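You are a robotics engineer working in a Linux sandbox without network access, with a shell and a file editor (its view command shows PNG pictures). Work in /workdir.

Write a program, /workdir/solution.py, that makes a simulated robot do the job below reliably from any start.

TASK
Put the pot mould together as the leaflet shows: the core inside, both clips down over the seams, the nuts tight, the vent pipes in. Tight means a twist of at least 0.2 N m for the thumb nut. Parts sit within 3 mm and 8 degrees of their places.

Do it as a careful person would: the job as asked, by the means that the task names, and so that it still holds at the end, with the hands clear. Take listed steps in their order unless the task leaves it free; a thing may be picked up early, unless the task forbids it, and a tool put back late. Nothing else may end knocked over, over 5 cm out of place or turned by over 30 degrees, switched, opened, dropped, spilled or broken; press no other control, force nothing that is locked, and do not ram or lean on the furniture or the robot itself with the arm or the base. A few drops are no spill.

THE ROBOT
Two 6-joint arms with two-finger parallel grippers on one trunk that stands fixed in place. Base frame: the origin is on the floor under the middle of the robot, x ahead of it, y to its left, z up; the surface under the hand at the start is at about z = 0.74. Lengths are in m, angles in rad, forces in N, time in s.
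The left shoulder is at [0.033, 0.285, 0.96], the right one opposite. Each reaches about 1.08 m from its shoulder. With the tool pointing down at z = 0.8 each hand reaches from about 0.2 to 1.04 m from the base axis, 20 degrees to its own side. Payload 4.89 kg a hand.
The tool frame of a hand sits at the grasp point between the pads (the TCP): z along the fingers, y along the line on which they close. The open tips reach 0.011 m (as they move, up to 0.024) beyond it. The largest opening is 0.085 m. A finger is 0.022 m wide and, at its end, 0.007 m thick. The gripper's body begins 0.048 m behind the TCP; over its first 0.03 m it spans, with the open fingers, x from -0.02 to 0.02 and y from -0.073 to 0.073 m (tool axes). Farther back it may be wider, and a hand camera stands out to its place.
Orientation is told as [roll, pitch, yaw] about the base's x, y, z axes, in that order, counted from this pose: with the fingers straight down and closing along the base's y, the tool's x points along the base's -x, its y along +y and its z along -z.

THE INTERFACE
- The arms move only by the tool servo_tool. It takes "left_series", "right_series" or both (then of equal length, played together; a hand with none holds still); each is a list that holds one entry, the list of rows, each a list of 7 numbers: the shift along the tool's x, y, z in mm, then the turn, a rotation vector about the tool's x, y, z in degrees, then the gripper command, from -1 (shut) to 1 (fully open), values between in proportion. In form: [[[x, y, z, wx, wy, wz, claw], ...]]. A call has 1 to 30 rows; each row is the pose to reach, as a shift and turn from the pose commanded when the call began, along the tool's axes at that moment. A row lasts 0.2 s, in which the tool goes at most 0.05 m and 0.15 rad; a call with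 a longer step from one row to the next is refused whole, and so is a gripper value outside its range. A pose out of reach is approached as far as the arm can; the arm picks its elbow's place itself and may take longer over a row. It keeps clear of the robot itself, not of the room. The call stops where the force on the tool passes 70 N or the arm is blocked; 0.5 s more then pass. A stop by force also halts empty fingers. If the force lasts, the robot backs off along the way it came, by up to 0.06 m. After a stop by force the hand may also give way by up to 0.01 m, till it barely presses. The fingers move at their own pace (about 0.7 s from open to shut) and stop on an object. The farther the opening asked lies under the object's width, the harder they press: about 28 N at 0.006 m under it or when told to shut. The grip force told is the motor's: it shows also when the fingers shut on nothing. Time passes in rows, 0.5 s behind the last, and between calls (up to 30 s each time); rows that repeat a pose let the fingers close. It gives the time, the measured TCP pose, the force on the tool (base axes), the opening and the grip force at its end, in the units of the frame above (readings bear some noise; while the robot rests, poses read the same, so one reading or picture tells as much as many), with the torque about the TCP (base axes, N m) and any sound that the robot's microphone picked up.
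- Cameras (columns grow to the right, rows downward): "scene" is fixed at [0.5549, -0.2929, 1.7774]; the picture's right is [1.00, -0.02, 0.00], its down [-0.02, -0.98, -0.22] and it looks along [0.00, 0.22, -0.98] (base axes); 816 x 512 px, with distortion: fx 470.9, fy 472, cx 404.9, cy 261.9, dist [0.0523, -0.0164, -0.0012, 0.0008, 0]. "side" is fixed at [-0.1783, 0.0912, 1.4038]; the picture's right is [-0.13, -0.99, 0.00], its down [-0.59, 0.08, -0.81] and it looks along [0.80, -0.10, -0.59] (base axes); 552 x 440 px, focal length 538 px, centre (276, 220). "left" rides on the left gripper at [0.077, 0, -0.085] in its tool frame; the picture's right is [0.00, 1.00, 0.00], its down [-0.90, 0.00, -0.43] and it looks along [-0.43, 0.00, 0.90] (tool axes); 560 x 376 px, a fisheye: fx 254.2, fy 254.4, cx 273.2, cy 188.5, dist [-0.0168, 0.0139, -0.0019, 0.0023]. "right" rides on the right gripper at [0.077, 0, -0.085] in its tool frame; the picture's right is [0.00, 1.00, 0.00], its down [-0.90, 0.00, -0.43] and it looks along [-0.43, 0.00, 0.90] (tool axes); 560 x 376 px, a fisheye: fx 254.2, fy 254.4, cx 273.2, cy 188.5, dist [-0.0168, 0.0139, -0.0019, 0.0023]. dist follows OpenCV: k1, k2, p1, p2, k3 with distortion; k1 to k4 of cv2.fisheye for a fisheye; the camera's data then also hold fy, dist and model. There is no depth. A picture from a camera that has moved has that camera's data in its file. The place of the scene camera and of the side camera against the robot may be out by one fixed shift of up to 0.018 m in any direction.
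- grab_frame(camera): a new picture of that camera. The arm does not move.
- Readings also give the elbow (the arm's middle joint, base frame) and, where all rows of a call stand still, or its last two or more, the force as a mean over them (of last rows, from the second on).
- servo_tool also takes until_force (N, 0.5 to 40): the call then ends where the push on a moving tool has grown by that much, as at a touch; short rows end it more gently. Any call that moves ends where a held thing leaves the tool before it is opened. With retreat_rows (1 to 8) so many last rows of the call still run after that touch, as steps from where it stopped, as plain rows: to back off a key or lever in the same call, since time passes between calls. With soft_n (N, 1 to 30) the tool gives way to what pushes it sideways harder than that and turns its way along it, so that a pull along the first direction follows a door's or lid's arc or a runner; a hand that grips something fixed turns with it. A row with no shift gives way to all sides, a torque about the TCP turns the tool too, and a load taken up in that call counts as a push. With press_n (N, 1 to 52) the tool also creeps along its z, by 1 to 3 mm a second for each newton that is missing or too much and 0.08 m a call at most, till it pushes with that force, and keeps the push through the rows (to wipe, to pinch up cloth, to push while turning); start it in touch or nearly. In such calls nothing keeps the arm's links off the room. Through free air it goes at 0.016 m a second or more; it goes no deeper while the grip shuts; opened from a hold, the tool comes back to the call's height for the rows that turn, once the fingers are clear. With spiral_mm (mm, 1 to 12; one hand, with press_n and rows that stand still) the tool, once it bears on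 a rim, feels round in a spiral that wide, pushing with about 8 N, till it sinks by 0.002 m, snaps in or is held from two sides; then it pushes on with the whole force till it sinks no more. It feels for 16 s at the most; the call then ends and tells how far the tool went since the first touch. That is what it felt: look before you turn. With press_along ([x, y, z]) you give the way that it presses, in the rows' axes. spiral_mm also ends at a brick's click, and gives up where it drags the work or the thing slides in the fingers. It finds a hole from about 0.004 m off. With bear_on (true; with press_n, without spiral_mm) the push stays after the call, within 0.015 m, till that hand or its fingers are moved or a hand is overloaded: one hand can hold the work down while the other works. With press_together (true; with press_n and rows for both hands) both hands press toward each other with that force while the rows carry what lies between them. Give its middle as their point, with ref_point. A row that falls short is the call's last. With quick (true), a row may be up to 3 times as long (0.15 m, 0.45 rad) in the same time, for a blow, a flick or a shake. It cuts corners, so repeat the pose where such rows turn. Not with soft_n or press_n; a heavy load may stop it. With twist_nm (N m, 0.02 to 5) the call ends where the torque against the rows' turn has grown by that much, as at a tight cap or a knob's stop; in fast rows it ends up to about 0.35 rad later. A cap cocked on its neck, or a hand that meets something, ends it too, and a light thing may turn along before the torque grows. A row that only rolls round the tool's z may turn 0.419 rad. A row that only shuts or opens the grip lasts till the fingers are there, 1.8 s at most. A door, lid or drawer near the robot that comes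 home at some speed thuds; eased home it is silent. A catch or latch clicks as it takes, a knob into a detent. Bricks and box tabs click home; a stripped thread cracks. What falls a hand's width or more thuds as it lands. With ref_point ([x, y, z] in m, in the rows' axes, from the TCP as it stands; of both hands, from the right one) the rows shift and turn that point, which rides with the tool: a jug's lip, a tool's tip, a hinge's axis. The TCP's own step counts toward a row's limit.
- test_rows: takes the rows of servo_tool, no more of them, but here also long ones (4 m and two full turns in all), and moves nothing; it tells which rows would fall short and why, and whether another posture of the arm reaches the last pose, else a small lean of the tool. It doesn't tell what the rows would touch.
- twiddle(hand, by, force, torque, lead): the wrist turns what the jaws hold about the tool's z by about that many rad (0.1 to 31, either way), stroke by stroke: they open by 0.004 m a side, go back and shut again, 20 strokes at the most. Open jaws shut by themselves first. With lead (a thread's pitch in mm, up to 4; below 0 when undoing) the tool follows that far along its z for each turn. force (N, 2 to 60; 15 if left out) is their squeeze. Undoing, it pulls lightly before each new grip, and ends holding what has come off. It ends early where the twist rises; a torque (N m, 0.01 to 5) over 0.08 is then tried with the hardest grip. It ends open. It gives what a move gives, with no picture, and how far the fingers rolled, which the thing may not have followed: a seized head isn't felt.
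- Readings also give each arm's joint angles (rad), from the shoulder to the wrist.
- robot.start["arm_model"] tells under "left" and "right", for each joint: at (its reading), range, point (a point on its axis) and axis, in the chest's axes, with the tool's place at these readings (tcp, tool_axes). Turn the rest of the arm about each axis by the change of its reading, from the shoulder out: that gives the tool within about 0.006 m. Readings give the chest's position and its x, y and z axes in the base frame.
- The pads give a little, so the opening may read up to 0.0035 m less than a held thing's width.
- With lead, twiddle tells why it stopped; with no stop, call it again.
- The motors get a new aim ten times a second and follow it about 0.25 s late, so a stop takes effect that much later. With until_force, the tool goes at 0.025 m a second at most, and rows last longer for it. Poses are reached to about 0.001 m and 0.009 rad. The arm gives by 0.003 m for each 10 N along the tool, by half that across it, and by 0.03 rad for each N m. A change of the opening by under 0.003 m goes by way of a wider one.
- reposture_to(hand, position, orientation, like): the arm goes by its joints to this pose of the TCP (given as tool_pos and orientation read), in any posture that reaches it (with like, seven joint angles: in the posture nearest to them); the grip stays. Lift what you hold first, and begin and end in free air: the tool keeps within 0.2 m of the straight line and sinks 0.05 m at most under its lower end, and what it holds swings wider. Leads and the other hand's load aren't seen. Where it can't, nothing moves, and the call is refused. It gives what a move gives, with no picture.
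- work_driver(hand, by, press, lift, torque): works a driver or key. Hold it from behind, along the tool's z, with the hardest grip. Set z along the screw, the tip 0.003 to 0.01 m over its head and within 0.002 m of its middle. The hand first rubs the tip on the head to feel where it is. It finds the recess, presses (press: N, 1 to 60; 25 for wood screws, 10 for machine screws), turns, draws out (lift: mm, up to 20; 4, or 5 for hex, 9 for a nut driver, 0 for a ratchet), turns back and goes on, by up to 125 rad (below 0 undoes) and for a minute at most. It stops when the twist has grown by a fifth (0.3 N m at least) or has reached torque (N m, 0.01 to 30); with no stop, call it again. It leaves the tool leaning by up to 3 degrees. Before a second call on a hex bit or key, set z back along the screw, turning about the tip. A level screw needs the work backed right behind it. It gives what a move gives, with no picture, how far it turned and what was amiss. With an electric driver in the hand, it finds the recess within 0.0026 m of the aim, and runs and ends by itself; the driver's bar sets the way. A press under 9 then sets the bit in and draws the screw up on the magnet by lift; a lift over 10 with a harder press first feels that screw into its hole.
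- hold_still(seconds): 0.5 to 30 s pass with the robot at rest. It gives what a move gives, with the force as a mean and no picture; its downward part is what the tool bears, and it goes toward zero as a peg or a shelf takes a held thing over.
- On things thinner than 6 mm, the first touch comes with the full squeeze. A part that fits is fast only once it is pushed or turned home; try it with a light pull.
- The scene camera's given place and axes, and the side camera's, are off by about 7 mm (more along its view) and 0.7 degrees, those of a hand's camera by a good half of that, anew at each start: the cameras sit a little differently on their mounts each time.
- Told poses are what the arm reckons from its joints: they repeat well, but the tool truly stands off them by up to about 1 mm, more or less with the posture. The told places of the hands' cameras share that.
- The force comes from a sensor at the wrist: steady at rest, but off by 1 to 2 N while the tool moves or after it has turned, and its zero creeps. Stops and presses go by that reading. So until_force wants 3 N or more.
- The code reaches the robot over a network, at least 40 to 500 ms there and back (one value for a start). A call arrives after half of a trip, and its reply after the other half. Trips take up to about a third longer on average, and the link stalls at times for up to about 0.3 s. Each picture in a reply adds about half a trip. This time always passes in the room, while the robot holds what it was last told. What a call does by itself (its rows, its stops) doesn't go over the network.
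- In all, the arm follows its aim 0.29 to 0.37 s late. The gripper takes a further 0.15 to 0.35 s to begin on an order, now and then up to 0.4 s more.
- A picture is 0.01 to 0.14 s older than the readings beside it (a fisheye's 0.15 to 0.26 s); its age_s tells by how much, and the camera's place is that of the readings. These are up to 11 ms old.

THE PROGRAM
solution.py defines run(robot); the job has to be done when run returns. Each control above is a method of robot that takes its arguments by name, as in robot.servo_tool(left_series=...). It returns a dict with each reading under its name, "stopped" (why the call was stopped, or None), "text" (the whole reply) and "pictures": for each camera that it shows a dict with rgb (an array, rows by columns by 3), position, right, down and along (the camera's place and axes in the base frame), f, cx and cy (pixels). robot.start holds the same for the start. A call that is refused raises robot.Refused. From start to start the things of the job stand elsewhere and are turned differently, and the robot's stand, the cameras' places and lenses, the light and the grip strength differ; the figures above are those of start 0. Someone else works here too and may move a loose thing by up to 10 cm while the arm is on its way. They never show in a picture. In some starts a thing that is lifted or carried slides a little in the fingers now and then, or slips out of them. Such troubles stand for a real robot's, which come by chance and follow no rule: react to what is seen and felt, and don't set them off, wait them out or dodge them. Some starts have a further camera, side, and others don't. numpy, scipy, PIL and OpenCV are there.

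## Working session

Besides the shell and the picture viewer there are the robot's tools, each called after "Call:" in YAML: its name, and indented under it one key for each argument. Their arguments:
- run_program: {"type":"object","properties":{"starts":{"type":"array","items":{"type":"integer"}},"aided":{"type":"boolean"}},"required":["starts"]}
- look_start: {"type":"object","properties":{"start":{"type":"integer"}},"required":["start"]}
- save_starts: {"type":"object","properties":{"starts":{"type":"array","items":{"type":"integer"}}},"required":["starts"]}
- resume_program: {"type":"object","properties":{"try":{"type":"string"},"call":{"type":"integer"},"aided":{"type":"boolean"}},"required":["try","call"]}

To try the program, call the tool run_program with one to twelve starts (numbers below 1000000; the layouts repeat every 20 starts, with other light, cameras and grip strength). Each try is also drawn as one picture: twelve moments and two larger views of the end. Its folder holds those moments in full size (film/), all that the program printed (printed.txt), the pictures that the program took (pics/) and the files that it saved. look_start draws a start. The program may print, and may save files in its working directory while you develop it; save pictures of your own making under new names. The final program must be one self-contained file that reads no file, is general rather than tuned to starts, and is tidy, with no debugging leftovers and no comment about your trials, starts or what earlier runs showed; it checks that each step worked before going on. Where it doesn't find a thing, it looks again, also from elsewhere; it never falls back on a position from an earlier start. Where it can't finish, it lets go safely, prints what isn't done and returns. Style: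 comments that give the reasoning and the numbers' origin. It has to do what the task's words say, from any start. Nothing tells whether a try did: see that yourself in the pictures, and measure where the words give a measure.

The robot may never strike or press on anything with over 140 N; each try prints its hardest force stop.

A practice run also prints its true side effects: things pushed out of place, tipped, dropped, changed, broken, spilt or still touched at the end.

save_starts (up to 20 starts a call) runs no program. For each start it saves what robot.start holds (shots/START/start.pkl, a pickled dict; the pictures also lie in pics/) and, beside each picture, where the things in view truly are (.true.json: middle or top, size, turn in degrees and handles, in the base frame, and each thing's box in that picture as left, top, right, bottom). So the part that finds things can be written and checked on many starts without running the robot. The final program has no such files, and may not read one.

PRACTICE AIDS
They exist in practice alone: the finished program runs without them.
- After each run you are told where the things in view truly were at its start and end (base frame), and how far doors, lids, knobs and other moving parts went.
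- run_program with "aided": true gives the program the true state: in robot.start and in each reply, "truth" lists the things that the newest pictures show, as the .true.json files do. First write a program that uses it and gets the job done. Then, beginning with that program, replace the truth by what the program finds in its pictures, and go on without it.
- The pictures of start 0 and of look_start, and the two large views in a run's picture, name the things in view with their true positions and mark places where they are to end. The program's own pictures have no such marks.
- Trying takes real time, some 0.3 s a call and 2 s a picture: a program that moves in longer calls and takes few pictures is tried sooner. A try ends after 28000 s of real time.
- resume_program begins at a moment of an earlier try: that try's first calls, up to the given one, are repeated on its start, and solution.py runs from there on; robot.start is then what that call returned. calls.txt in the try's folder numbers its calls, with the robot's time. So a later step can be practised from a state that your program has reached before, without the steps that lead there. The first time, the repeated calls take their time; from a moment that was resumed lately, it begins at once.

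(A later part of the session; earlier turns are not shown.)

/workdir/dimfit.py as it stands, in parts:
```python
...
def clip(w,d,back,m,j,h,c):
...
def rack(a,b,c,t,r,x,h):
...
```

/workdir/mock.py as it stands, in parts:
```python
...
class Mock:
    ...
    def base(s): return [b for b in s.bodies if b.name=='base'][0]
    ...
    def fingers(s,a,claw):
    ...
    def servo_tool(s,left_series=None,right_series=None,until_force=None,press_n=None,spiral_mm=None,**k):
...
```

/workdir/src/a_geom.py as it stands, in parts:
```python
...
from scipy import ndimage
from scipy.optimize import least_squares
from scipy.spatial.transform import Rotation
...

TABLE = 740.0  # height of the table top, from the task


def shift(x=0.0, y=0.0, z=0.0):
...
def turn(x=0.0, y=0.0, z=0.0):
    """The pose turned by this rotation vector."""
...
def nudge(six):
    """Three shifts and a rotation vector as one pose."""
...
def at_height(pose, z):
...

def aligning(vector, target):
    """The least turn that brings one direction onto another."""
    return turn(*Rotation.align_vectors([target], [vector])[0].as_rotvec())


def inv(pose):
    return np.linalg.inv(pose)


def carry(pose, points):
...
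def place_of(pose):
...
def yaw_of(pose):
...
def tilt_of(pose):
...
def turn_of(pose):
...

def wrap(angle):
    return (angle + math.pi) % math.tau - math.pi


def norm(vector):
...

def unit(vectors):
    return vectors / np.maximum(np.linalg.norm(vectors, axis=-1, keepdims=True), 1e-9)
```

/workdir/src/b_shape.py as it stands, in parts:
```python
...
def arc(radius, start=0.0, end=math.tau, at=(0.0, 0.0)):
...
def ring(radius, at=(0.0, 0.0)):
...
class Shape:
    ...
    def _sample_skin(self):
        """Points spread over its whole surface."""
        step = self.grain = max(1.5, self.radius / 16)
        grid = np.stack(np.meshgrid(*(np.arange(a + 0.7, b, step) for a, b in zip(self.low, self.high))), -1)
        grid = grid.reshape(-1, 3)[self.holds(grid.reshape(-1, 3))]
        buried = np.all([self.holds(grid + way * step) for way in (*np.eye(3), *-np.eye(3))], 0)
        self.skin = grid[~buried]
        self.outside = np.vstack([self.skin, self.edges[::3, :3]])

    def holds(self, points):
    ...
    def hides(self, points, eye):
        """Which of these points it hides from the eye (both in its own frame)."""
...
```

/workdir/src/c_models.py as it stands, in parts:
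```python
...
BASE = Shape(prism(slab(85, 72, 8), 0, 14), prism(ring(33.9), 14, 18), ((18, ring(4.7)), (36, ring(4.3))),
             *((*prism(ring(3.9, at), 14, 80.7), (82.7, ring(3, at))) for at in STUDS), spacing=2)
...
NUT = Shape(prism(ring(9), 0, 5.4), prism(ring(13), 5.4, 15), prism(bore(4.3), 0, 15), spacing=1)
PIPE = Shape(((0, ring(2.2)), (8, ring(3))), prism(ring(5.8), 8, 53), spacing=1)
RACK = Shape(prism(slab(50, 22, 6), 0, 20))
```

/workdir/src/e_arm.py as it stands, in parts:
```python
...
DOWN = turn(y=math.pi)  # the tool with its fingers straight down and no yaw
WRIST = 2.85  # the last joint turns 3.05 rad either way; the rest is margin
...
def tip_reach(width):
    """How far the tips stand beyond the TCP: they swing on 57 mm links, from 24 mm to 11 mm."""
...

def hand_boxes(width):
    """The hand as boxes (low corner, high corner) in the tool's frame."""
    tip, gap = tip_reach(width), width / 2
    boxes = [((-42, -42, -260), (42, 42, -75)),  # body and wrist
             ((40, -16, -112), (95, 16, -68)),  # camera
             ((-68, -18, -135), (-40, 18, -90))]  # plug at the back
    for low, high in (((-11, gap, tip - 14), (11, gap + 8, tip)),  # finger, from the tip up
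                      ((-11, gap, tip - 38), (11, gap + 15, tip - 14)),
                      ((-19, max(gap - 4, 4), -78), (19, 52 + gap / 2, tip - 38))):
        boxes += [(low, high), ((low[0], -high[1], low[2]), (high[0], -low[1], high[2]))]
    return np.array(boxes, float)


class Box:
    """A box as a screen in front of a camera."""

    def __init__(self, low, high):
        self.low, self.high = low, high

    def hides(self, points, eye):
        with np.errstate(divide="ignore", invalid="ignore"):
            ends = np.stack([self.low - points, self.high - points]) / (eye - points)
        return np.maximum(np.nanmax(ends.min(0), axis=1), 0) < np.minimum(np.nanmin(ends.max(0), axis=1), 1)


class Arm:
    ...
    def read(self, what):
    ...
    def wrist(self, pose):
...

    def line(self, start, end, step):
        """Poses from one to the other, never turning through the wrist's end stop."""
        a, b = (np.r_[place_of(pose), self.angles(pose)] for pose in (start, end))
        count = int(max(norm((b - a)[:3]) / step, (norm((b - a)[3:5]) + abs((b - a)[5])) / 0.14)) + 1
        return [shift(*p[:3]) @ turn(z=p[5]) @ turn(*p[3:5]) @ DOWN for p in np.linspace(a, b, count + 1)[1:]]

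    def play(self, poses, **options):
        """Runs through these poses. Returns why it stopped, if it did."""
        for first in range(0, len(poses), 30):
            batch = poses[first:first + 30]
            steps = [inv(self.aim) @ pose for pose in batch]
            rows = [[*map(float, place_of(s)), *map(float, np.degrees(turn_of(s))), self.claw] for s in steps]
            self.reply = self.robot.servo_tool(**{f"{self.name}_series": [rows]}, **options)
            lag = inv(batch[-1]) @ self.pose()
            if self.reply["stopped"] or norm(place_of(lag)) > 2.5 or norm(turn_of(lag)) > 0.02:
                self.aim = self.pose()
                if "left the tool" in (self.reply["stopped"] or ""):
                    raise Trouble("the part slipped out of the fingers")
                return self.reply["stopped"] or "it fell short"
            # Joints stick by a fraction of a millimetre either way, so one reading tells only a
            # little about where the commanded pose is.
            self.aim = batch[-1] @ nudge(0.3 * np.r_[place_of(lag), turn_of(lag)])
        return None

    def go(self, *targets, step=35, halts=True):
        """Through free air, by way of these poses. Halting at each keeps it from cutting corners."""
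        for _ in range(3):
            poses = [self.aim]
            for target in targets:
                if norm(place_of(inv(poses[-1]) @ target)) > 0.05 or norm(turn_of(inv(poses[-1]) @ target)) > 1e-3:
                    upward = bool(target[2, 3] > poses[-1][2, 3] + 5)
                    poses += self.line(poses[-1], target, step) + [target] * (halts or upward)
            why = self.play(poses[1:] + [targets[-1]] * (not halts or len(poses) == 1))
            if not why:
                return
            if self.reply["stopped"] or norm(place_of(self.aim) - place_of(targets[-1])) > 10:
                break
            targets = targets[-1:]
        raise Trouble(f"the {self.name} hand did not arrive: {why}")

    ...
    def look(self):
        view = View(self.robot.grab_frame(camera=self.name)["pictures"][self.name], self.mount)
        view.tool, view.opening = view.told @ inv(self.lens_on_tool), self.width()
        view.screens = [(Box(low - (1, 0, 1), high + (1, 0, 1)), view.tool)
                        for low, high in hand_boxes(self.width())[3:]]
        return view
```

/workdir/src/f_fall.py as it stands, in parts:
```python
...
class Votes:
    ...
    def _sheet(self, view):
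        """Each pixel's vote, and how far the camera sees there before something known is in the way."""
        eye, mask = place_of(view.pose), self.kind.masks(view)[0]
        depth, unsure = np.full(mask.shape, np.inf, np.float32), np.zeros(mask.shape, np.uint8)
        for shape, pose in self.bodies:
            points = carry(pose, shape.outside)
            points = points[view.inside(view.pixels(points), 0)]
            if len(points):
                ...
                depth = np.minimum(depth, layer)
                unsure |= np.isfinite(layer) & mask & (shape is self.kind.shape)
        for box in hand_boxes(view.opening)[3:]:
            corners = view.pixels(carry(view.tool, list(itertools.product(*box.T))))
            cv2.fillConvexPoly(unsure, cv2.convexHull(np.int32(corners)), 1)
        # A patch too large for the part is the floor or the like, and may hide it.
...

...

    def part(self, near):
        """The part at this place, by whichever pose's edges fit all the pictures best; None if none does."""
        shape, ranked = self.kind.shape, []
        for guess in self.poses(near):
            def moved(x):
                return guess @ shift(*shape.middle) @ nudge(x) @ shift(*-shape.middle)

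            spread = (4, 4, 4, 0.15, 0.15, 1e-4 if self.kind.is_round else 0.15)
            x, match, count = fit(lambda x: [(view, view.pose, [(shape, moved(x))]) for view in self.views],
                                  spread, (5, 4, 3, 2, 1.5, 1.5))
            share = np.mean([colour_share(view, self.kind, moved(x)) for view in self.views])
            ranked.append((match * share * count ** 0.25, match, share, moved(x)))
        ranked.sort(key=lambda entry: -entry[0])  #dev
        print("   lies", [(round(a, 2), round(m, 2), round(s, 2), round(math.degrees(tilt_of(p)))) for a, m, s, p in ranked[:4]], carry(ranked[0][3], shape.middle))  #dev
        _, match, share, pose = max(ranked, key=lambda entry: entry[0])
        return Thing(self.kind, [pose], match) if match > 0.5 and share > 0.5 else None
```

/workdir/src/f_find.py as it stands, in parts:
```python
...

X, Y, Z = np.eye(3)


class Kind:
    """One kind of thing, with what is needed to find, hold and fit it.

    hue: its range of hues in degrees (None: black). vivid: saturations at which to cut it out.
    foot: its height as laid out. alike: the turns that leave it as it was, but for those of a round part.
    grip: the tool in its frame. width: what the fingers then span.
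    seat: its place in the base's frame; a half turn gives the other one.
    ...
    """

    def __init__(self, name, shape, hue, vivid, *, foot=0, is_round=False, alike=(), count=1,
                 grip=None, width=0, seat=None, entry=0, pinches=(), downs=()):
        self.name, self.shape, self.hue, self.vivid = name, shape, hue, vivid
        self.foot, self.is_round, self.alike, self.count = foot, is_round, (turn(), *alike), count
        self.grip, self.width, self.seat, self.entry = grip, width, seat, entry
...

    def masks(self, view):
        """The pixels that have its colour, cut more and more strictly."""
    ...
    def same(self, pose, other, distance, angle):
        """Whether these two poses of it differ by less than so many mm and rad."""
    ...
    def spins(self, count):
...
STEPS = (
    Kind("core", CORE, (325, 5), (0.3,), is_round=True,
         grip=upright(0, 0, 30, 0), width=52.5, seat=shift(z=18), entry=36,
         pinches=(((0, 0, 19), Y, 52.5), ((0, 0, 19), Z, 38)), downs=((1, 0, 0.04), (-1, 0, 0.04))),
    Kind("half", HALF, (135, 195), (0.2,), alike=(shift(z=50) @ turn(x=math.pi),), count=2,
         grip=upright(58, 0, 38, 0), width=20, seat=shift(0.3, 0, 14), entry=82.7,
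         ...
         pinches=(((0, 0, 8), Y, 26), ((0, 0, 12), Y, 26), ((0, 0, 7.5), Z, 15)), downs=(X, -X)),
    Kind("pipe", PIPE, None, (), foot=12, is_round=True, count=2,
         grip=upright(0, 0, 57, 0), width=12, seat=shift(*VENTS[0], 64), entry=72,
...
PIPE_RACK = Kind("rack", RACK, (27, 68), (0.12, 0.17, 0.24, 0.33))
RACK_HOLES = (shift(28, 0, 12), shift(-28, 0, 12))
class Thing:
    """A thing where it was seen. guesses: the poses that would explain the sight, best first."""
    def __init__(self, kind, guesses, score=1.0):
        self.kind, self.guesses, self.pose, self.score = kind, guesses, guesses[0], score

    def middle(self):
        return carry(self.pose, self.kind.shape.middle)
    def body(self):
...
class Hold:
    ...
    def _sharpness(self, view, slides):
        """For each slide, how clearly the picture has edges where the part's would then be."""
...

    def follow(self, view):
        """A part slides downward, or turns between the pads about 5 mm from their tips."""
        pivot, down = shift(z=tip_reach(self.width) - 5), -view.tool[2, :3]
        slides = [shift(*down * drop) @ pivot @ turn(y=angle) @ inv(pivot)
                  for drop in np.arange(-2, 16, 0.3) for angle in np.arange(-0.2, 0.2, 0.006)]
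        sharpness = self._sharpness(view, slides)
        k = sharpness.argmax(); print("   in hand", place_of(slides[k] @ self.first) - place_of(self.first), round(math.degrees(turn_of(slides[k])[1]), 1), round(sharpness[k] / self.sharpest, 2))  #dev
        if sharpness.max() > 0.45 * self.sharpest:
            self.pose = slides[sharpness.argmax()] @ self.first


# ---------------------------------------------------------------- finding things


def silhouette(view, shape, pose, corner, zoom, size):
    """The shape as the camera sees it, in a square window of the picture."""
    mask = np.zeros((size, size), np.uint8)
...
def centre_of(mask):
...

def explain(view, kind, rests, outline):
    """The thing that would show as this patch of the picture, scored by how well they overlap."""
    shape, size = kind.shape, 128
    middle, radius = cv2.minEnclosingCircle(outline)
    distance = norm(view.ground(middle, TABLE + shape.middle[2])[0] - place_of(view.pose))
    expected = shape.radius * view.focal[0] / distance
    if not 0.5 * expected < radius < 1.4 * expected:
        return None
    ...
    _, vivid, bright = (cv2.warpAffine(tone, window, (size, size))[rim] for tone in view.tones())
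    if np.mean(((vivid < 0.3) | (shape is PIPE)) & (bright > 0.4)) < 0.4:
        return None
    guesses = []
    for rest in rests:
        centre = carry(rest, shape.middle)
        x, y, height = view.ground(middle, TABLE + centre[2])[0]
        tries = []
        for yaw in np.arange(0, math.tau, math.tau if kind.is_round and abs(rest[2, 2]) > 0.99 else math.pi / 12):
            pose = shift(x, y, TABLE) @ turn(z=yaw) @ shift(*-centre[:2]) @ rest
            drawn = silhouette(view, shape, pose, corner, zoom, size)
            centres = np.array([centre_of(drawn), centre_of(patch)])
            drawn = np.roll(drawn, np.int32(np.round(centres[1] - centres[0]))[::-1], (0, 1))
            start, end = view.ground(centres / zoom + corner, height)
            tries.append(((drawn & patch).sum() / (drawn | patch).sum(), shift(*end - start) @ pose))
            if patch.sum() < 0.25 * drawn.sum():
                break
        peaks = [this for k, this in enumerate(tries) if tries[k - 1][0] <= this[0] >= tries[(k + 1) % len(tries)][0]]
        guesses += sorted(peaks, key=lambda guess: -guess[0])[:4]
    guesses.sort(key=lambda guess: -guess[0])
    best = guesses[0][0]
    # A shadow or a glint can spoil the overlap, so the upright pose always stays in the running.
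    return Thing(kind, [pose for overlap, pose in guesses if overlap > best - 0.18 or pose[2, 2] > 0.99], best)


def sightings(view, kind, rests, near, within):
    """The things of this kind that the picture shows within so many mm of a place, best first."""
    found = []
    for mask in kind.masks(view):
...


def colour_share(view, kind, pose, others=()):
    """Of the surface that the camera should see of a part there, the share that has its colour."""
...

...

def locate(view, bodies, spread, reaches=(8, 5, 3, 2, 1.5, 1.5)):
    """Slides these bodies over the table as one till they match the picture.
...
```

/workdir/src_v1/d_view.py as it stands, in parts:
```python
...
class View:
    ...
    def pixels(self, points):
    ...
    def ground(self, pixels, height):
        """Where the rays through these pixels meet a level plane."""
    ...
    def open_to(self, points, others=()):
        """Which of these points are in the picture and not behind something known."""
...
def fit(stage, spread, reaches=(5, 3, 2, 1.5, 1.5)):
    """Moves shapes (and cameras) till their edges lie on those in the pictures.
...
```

```bash
cd /workdir && python3 - <<'E'
import re
def sub(f,a,b,n=1):
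    s=open(f).read(); assert s.count(a)>=1,(f,a); 
    if n==1: assert s.count(a)==1,(f,a,s.count(a))
    open(f,'w').write(s.replace(a,b))
sub('src/b_shape.py','''        self.outside = np.vstack([self.skin, self.edges[::3, :3]])
''','''        cells = np.argwhere(self.over > self.under)
        cells = cells[(cells % round(step / self.CELL) == 0).all(1)]
        self.outside = np.vstack([self.skin, self.edges[::3, :3]] + [
            np.c_[(cells - 1) * self.CELL + self.low[:2], level[tuple(cells.T)]] for level in (self.under, self.over)])
''')
sub('src/a_geom.py','''def aligning(vector, target):
    """The least turn that brings one direction onto another."""
    return turn(*Rotation.align_vectors([target], [vector])[0].as_rotvec())
''','''def aligning(vector, target):
    """The least turn that brings one direction onto another."""
    axis = np.cross(vector, target)
    angle = math.atan2(norm(axis), np.dot(vector, target))
    return turn(*angle * unit(axis if norm(axis) > 1e-6 else np.cross(vector, (0.6, 0.8, 0))))
''')
sub('src/a_geom.py','''TABLE = 740.0  # height of the table top, from the task
''','''TABLE = 740.0  # height of the table top, from the task
X, Y, Z = np.eye(3)
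''')
sub('src/a_geom.py','''

def inv(pose):''','''

def about(point, motion):
    """The motion, made about this point and not about the origin."""
    return shift(*point) @ motion @ shift(*np.negative(point))


def inv(pose):''')
sub('src/a_geom.py','''def wrap(angle):''','''def close(pose, other, distance, angle):
    step = inv(other) @ pose
    return norm(place_of(step)) < distance and norm(turn_of(step)) < angle


def wrap(angle):''')
sub('src/a_geom.py','''def unit(vectors):
    return vectors / np.maximum(np.linalg.norm(vectors, axis=-1, keepdims=True), 1e-9)
''','''def unit(vectors):
    return vectors / np.maximum(np.linalg.norm(vectors, axis=-1, keepdims=True), 1e-9)


def ranked(pairs):
    """Pairs of a cost and an option, the cheapest first."""
    return sorted(pairs, key=lambda pair: pair[0])
''')
# arm
s=open('src/e_arm.py').read()
a=s.index('def hand_boxes'); b=s.index('class Box')
s=s[:a]+'''def finger_boxes(width):
    """The fingers as boxes (low corner, high corner) in the tool's frame, from the tips up."""
    tip, gap = tip_reach(width), width / 2
    boxes = [((-11, gap, tip - 14), (11, gap + 8, tip)),
             ((-11, gap, tip - 38), (11, gap + 15, tip - 14)),
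             ((-19, max(gap - 4, 4), -78), (19, 52 + gap / 2, tip - 38))]
    return np.vstack([boxes, [((low[0], -high[1], low[2]), (high[0], -low[1], high[2])) for low, high in boxes]])


def hand_boxes(width):
    return np.vstack([finger_boxes(width), [((-20, -40, -78), (20, 40, -48)),  # palm
                                            ((-42, -42, -260), (42, 42, -75)),  # body
                                            ((40, -16, -112), (95, 16, -68)),  # camera
                                            ((-68, -18, -135), (-40, 18, -90))]])  # plug at the back


def points_in(boxes, count=2):
    """So many points along each side of the boxes: with two, their corners."""
    steps = np.indices((count,) * 3).reshape(3, -1).T / (count - 1)
    return (boxes[:, :1] + steps * (boxes[:, 1:] - boxes[:, :1])).reshape(-1, 3)


def room_for(tool, width, points):
    """How far the hand stays from these points as it comes along its fingers; below zero it hits them."""
    near = (points - tool[:3, 3]) @ tool[:3, :3]
    x, y, z = near[(np.abs(near[:, 0]) < 110) & (np.abs(near[:, 1]) < 90) & (near[:, 2] < 35)].T
    low, high = hand_boxes(width).transpose(1, 2, 0)[..., None]
    return np.max([low[0] - x, x - high[0], low[1] - y, y - high[1], z - high[2]], 0).min(initial=10)


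'''+s[b:]
s=s.replace('''    def line(self, start, end, step):''','''    def housings(self, pose):
        """The middles of the wrist's three joint housings, by the arm's model; their radius is 60 mm."""
        heading = self.heading(place_of(pose))
        leftward = np.array([-math.sin(heading), math.cos(heading), 0])
        last = carry(pose, (0, 0, -242))
        middle = last + 100 * unit(np.cross(leftward, pose[:3, 2]))
        return np.array([last, middle, middle + 127 * self.side * leftward])

    def line(self, start, end, step):''')
s=s.replace('''    def play(self, poses, **options):''','''    def series(self, poses):
        steps = [inv(self.aim) @ pose for pose in poses]
        rows = [[*map(float, place_of(step)), *map(float, np.degrees(turn_of(step))), self.claw] for step in steps]
        return {f"{self.name}_series": [rows]}

    def reaches(self, *targets):
        poses = [self.aim]
        for target in targets:
            line = self.line(poses[-1], target, 200)
            poses += line[::-(len(line) // 6 + 1)][::-1]
        try:
            return "every row is in reach" in self.robot.test_rows(**self.series(poses[1:]))["text"]
        except self.robot.Refused:
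            return False

    def play(self, poses, **options):''')
s=s.replace('''            steps = [inv(self.aim) @ pose for pose in batch]
            rows = [[*map(float, place_of(s)), *map(float, np.degrees(turn_of(s))), self.claw] for s in steps]
            self.reply = self.robot.servo_tool(**{f"{self.name}_series": [rows]}, **options)
''','''            self.reply = self.robot.servo_tool(**self.series(batch), **options)
''')
s=s.replace('''                if norm(place_of(inv(poses[-1]) @ target)) > 0.05 or norm(turn_of(inv(poses[-1]) @ target)) > 1e-3:''','''                if not close(target, poses[-1], 0.05, 1e-3):''')
s=s.replace('hand_boxes(self.width())[3:]','finger_boxes(self.width())').rstrip()+'\n'
open('src/e_arm.py','w').write(s)
# find
f='src/f_find.py'
sub(f,'X, Y, Z = np.eye(3)\n\n\n','')
sub(f,'''    foot: its height as laid out. alike: the turns that leave it as it was, but for those of a round part.
''','''    alike: the turns that leave it as it was, but for those of a round part about its axis.
''')
sub(f,'foot=0, is_round','is_round')
sub(f,'''        self.foot, self.is_round, self.alike, self.count = foot, is_round''','''        self.is_round, self.alike, self.count = is_round''')
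sub(f,'foot=12, ','')
sub(f,'''        self.kind, self.guesses, self.pose, self.score = kind, guesses, guesses[0], score
''','''        self.kind, self.guesses, self.pose, self.score = kind, guesses, guesses[0], score
        self.studied = False  # whether it was seen from all sides, so that it need not stand upright
''')
s=open(f).read()
a=s.index('    def follow(self, view):'); b=s.index('# ---------------------------------------------------------------- finding things')
s=s[:a]+'''    def follow(self, view):
        """A part slides downward, or turns between the pads about 5 mm from their tips. False if no slide fits."""
        pivot, down = (0, 0, tip_reach(self.width) - 5), -view.tool[2, :3]
        slides = np.array([shift(*down * drop) @ about(pivot, turn(y=angle))
                           for drop in np.arange(-2, 16, 0.3) for angle in np.arange(-0.2, 0.2, 0.006)])
        sharpness = self._sharpness(view, slides) / self.sharpest
        # Edges behind the part can mimic a slide, so having stayed put counts a quarter more.
        moved = np.linalg.norm((slides @ self.first - self.pose)[:, :3, 3], axis=1)
        best = np.argmax(sharpness * (1 + 0.25 * np.exp(-(moved / 1.5) ** 2)))
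        print("   in hand", place_of(slides[best] @ self.first) - place_of(self.first), round(math.degrees(turn_of(slides[best])[1]), 1), round(sharpness[best], 2))  #dev
        if sharpness[best] > 0.45:
            self.pose = slides[best] @ self.first
        return sharpness[best] > 0.35


'''+s[b:]
s=s.replace('''def explain(view, kind, rests, outline):
    """The thing that would show as this patch of the picture, scored by how well they overlap."""''','''def explain(view, kind, outline):
    """The standing thing that would show as this patch of the picture, scored by how well they overlap."""''')
s=s.replace('''    distance = norm(view.ground(middle, TABLE + shape.middle[2])[0] - place_of(view.pose))
    expected = shape.radius * view.focal[0] / distance
''','''    x, y, height = view.ground(middle, TABLE + shape.middle[2])[0]
    expected = shape.radius * view.focal[0] / norm((x, y, height) - place_of(view.pose))
''')
s=s.replace('np.mean(((vivid < 0.3) | (shape is PIPE)) & (bright > 0.4))','np.mean((vivid < 0.3) & (bright > 0.4))')
a=s.index('    guesses = []\n    for rest in rests:'); b=s.index('def sightings')
s=s[:a]+'''    tries = []
    for yaw in np.arange(0, math.tau, math.tau if kind.is_round else math.pi / 12):
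        pose = shift(x, y, TABLE) @ turn(z=yaw) @ shift(*-shape.middle[:2])
        drawn = silhouette(view, shape, pose, corner, zoom, size)
        centres = np.array([centre_of(drawn), centre_of(patch)])
        drawn = np.roll(drawn, np.int32(np.round(centres[1] - centres[0]))[::-1], (0, 1))
        start, end = view.ground(centres / zoom + corner, height)
        tries.append(((drawn & patch).sum() / (drawn | patch).sum(), shift(*end - start) @ pose))
        if patch.sum() < 0.25 * drawn.sum():
            return None
    peaks = [this for k, this in enumerate(tries) if tries[k - 1][0] <= this[0] >= tries[(k + 1) % len(tries)][0]]
    peaks.sort(key=lambda peak: -peak[0])
    return Thing(kind, [pose for _, pose in peaks[:4]], peaks[0][0])


'''+s[b:]
s=s.replace('def sightings(view, kind, rests, near, within):\n    """The things of this kind that','def sightings(view, kind, near, within):\n    """The standing things of this kind that').replace('explain(view, kind, rests, outline)','explain(view, kind, outline)')
a=s.index('def colour_share'); b=s.index('def locate')
s=s[:a]+'''def colour_share(views, kind, pose, others=()):
    """Of the surface that the cameras should see of a part there, the share that has its colour."""
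    skin, hits = kind.shape.skin, []
    for view in views:
        eye = carry(inv(pose), place_of(view.pose))
        points = carry(pose, skin[~kind.shape.hides(skin + 4 * unit(eye - skin), eye)])
        columns, rows = np.int32(np.round(view.pixels(points[view.open_to(points, others)]))).T
        hits += list(kind.masks(view)[0][rows, columns])
    return float(np.mean(hits)) if len(hits) > 10 else 0.0


def flat(pose, x):
    """The pose moved over the table: two shifts and a turn about the upright through it."""
    return shift(x[0], x[1]) @ about(place_of(pose), turn(z=x[2])) @ pose


'''+s[b:]
open(f,'w').write(s.rstrip()+'\n')
f='src/f_fall.py'
sub(f,'''        for box in hand_boxes(view.opening)[3:]:
            corners = view.pixels(carry(view.tool, list(itertools.product(*box.T))))
''','''        for box in finger_boxes(view.opening):
            corners = view.pixels(carry(view.tool, points_in(box[None])))
''')
s=open(f).read()
a=s.index('    def part(self, near):')
s=s[:a]+'''    def part(self, near):
        """The part at this place, by whichever pose's edges fit all the pictures best; None if none does."""
        kind, shape, fits = self.kind, self.kind.shape, []
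        for guess in self.poses(near):
            def stage(x):
                return [(view, view.pose, [(shape, guess @ about(shape.middle, nudge(x)))]) for view in self.views]

            x, match, count = fit(stage, (4, 4, 4, 0.15, 0.15, 1e-4 if kind.is_round else 0.15), (5, 4, 3, 2, 1.5, 1.5))
            pose = guess @ about(shape.middle, nudge(x))
            share = colour_share(self.views, kind, pose)
            fits.append((match * share * count ** 0.25, min(match, share), pose))
        fits.sort(key=lambda entry: -entry[0])  #dev
        print("   lies", [(round(a, 2), round(m, 2), round(math.degrees(tilt_of(p)))) for a, m, p in fits[:3]], carry(fits[0][2], shape.middle))  #dev
        _, score, pose = max(fits, key=lambda entry: entry[0])
        if score < 0.5:
            return None
        # Of the poses that look alike, the most upright one; of a round part's, the one with a level y.
        pose = min((pose @ alike for alike in kind.alike), key=tilt_of)
        if kind.is_round:
            pose = pose @ turn(z=math.atan2(pose[2, 1], pose[2, 0]))
        if tilt_of(pose) < 0.1 and pose[2, 3] < TABLE + 3:
            pose = at_height(pose @ about(shape.middle, aligning(Z, pose[2, :3])), TABLE)
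        part = Thing(kind, [pose], score)
        part.studied = True
        return part
'''
open(f,'w').write(s)
E
cat > src/f_plan.py <<'E'


# ---------------------------------------------------------------- what stands where, and how to move it

OPEN = 14  # mm by which the fingers open beyond a part's width
LEAN = 1.0  # rad; a hand that leans farther brings its wrist down to the table
HOPELESS = 15  # a strain from which on the hand would hit something
THREAD = 6.7  # mm that a nut stands over its seat when it rests on the start of the thread


class Move:
    """One way to move a part, to a seat (in the base's frame) or else to a rest on the table.

    grip: the tool in the part's frame. width: what the fingers then span. start: the part's pose.
    """

    def __init__(self, arm, grip, width, start, seat=None, rest=None):
        self.arm, self.grip, self.width, self.start, self.seat, self.rest = arm, grip, width, start, seat, rest


class Bench:
    """What is known to stand on the table."""

    def __init__(self):
        self.base = None
        self.fitted = []  # (kind, pose in the base's frame)
        self.loose = []  # things seen lying about: leads for the search, and obstacles
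        self.homes = []  # places where parts were laid out

    def mould(self):
        return [(BASE, self.base)] + [(kind.shape, self.base @ pose) for kind, pose in self.fitted]

    def bodies(self, but=None):
        return self.mould() + [thing.body() for thing in self.loose if thing is not but]

    def obstacles(self, but=None):
        return np.vstack([carry(pose, shape.outside) for shape, pose in self.bodies(but)])

    def top_near(self, place, within):
        points = self.obstacles()
        return points[np.linalg.norm(points[:, :2] - place[:2], axis=1) < within, 2].max(initial=TABLE)

    def behind(self, places):
        """How far places may be behind the base, toward the leaflet; the table may be turned by 0.8 rad."""
        return ((places[..., :2] - self.base[:2, 3]) @ arc(1, -0.8, 0.8).T).max(-1)

    def missing(self, kind):
        return kind.count - sum(other is kind for other, _ in self.fitted)

    def free_seats(self, kind):
        taken = [pose for other, pose in self.fitted if other is kind]
        return [seat for seat in (kind.seat, turn(z=math.pi) @ kind.seat)
                if not any(kind.same(seat, pose, 10, math.pi) for pose in taken)]

    def seat_of(self, part):
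        """The free seat that the part is already in, if any. A nut may be anywhere on its thread."""
        kind, pose = part.kind, inv(self.base) @ part.pose
        for seat in self.free_seats(kind):
            rise = np.clip(pose[2, 3] - seat[2, 3], 0, THREAD * (kind.shape is NUT))
            if kind.same(pose, shift(z=rise) @ seat, 2.6, 0.13):
                return seat
        return None

    def spot(self, view, kind, near, within):
        """Loose standing things of one kind in a picture. A pipe, seen end-on, is found by way of its rack."""
        things = sightings(view, PIPE_RACK if kind.shape is PIPE else kind, near, within)
        if kind.shape is PIPE:
            racks = [(locate(view, [rack.body()], (3, 3, 0.1), (5, 3, 2, 1.5))[0], rack.score) for rack in things[:2]]
            things = [Thing(kind, [pose @ hole], score) for pose, score in racks for hole in RACK_HOLES
                      if not view.fisheye or colour_share([view], kind, pose @ hole, [(RACK, pose)]) > 0.4]
        return [thing for thing in things if (np.abs(carry(inv(self.base), thing.middle())[:2]) > BASE.high[:2]).any()]

    def note(self, view):
        """Brings the list of loose things up to date. The work area reaches 520 mm from the base."""
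        for kind in filter(self.missing, (*STEPS, PIPE_RACK)):
            things = self.spot(view, kind, place_of(self.base), 520)
            for thing in things:
                self.forget(kind, thing.middle(), 40)
            self.loose += things

    def forget(self, kind, place, within):
        self.loose = [thing for thing in self.loose if thing.kind is not kind or norm(thing.middle() - place) > within]

    def route(self, arm, target, load):
        """Poses that bring a load (points in the tool's frame) over its target.

        The way is low and leads round the mould, so that a slip is a short fall onto bare table.
        """
        def cells(points):
            return tuple(np.moveaxis(np.clip((points[..., :2] + (0, 800)) // 4, 0, 399).astype(int), -1, 0))

        points, relief = self.obstacles(), np.full((400, 400), TABLE)
        np.maximum.at(relief, cells(points), points[:, 2])
        # Things are taken as 20 mm wider all round.
        relief = ndimage.maximum_filter(relief, footprint=np.hypot(*np.indices((11, 11)) - 5) < 5.5)
        hand = points_in(hand_boxes(arm.width()), 4)
        line = np.array([arm.aim] + arm.line(arm.aim, target, 12))
        a, b, t = line[0, :2, 3], line[-1, :2, 3], np.linspace(0, 1, len(line))[:, None]
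        routes = []
        for via in [(a + b) / 2, *ring(min(220, norm(a - b)), b)[::3]]:
            path = line.copy()
            path[:, :2, 3] = (1 - t) ** 2 * a + 2 * t * (1 - t) * via + t ** 2 * b
            if self.behind(path[:, :2, 3]).max() > max(self.behind(a), self.behind(b), 60) + 10:
                continue
            loads, hands = (np.array([carry(pose, points) for pose in path]) for points in (load, hand))
            # 24 mm leave room for a part that has slid down in the fingers.
            rise = np.maximum((relief[cells(loads)] - loads[..., 2]).max(1) + 24,
                              (relief[cells(hands)] - hands[..., 2]).max(1) + 10)
            heights = ndimage.maximum_filter1d(path[:, 2, 3] + rise, 3)
            heights = np.minimum(np.maximum.accumulate(heights), np.maximum.accumulate(heights[::-1])[::-1])
            falls = loads[..., 2].min(1) + heights - path[:, 2, 3] - TABLE
            risks = 30 + falls + 2 * (relief[cells(loads.mean(1))] - TABLE)
            routes.append((np.linalg.norm(np.diff(path[:, :2, 3], axis=0), axis=1) @ risks[1:],
                           [at_height(pose, z) for pose, z in zip(path, heights)]))
        return ranked(routes)[0][1]

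    def strain(self, arm, tool, width, points):
        """How bad a pose is: too near other things, past the wrist's range, camera or wrist toward the leaflet."""
        room, lean, leaflet = room_for(tool, width + OPEN, points), tilt_of(tool @ DOWN), 0
        if lean > 0.4:
            housings = arm.housings(tool)
            room = min(room, cdist(housings, points).min() - 70, housings[:, 2].min() - TABLE - 90)
            leaflet = max(0, self.behind(housings[0]) - max(150, self.behind(place_of(tool)))) / 10
        return (2 * max(0, 5 - room) + 30 * (abs(arm.wrist(tool)) > WRIST - 0.8 * lean)
                + 0.6 * abs(wrap(yaw_of(tool @ DOWN))) + leaflet)

    def fittings(self, arms, part):
        """Moves that take a standing part straight to a seat, best first. The first arm is preferred."""
        kind, points, moves = part.kind, self.obstacles(part), []
        starts = [part.pose @ spin for spin in kind.spins(24)]
        seats = [seat @ spin for seat in self.free_seats(kind) for spin in kind.spins(24)]
        for arm, grip in itertools.product(arms, (kind.grip, kind.grip @ turn(z=math.pi))):
            first, start = ranked((self.strain(arm, start @ grip, kind.width, points), start) for start in starts)[0]
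            second, seat = ranked((self.strain(arm, self.base @ seat @ grip, kind.width, points)
                                   + norm(carry(self.base @ seat, kind.shape.middle) - part.middle()) / 60, seat)
                                  for seat in seats)[0]
            stretch = max(0, norm(part.pose[:2, 3] - arm.root) - 650) / 40
            if first < HOPELESS or not part.studied:
                moves.append((first + second + stretch + 3 * (arm is not arms[0]),
                              Move(arm, grip, kind.width, start, seat)))
        print("   plan", sorted(round(m[0], 1) for m in moves))  #dev
        return [move for _, move in ranked(moves)]

    def rescues(self, arm, part):
        """Moves that take a fallen part by any pinch and set it down upright, or else as near to that as can be.

        A pipe does not stand by itself, so upright it goes straight into a vent.
        """
        kind, shape, points = part.kind, part.kind.shape, self.obstacles(part)
        feet = np.array([-alike[2, :3] for alike in kind.alike])
        for down in sorted(unit(np.vstack([feet, kind.downs])), key=lambda down: -(feet @ down).max()):
            if shape is PIPE and down[2] < -0.9:
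                ends = [(self.base @ seat @ spin, seat @ spin) for seat in self.free_seats(kind) for spin in kind.spins(24)]
            else:
                lying = aligning(down, -Z)
                lying = shift(*-carry(lying, shape.middle)[:2], TABLE + (shape.corners @ down).max()) @ lying
                ends = [(shift(*place) @ turn(z=yaw) @ lying, None)
                        for place in self.clearings(arm, part, points) for yaw in np.arange(0, math.tau, 0.4)]
            for grip, width in self.pinches(arm, part, points, down):
                # Far out the arm can only lean the hand toward itself, and close in only away from itself.
                options = ranked((self.strain(arm, pose @ grip, width, points)
                                  + abs(norm(arm.housings(pose @ grip)[0, :2] - arm.root) - 550) / 80, (pose, seat))
                                 for pose, seat in ends)
                for strain, (pose, seat) in options[:6:2]:
                    if strain < HOPELESS:
                        yield Move(arm, grip, width, part.pose, seat, pose)

    def pinches(self, arm, part, points, down):
        """Grips (with their widths) that take the part as it lies and can set it down on this side, best first."""
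        kind, shape, found = part.kind, part.kind.shape, []
        floor = max(TABLE, carry(part.pose, shape.corners)[:, 2].min())
        sole = math.inf if shape is PIPE and down[2] < -0.9 else (shape.corners @ down).max()
        points = points[np.linalg.norm(points - part.middle(), axis=1) < 330]
        for (middle, line, width), spin, angle in itertools.product(
                kind.pinches, kind.spins(12), np.radians(np.arange(0, 360, 7.5))):
            pinch = spin @ shift(*middle) @ aligning(Y, line) @ turn(y=angle)
            leans = np.arccos(np.clip([-part.pose[2, :3] @ pinch[:3, 2], down @ pinch[:3, 2]], -1, 1))
            for flip in (turn(), turn(z=math.pi)) if leans.max() < LEAN else ():
                options = []
                # The pinch may lie nearer to the pads' edge or tip, where it holds less well.
                for across, depth in itertools.product((0, 4, -4, 8, -8), (16, 10, 6, 3)):
                    grip = pinch @ flip @ shift(across, 0, depth - tip_reach(width))
                    hand = carry(grip, points_in(hand_boxes(width)))
                    room = min(carry(part.pose, hand)[:, 2].min() - floor, sole - (hand @ down).max())
                    if room > 1 and all(room_for(grip, width + gap, shape.outside) > 0 for gap in (7, OPEN)):
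                        options.append((abs(across) / 3 + 12 / depth + max(0, 3 - room), grip))
                options = ranked((cost + strain, grip) for cost, grip in ranked(options)[:6]
                                 if (strain := self.strain(arm, part.pose @ grip, width, points)) < HOPELESS)
                # A pinch far from the part's middle lets its weight turn it.
                found += [(cost + 3 * leans @ leans + norm(middle - shape.middle) / 15, (grip, width))
                          for cost, grip in options[:1]]
        return [option for _, option in ranked(found)]

    def clearings(self, arm, part, points):
        """The best places to set a part down. Between a part's home and the base there is sure to be table."""
        here, scored = part.middle()[:2], []
        for place in [here] + [home + f * (self.base[:2, 3] - home) for home in self.homes for f in (0, 0.2, 0.4)]:
            room = np.linalg.norm(points[:, :2] - place, axis=1).min() - part.kind.shape.radius
            stretch = max(0, abs(norm(place - arm.root) - 550) - 130)
            if room > 10:
                scored.append((0.05 * norm(place - here) + 0.3 * stretch - min(room, 70), place))
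        return [place for _, place in ranked(scored)[:3]]
E
sed -i 's/^from scipy.optimize import least_squares/from scipy.optimize import least_squares\nfrom scipy.spatial.distance import cdist/' src/a_geom.py; python3 --version
```

```text
Python 3.13.15
```

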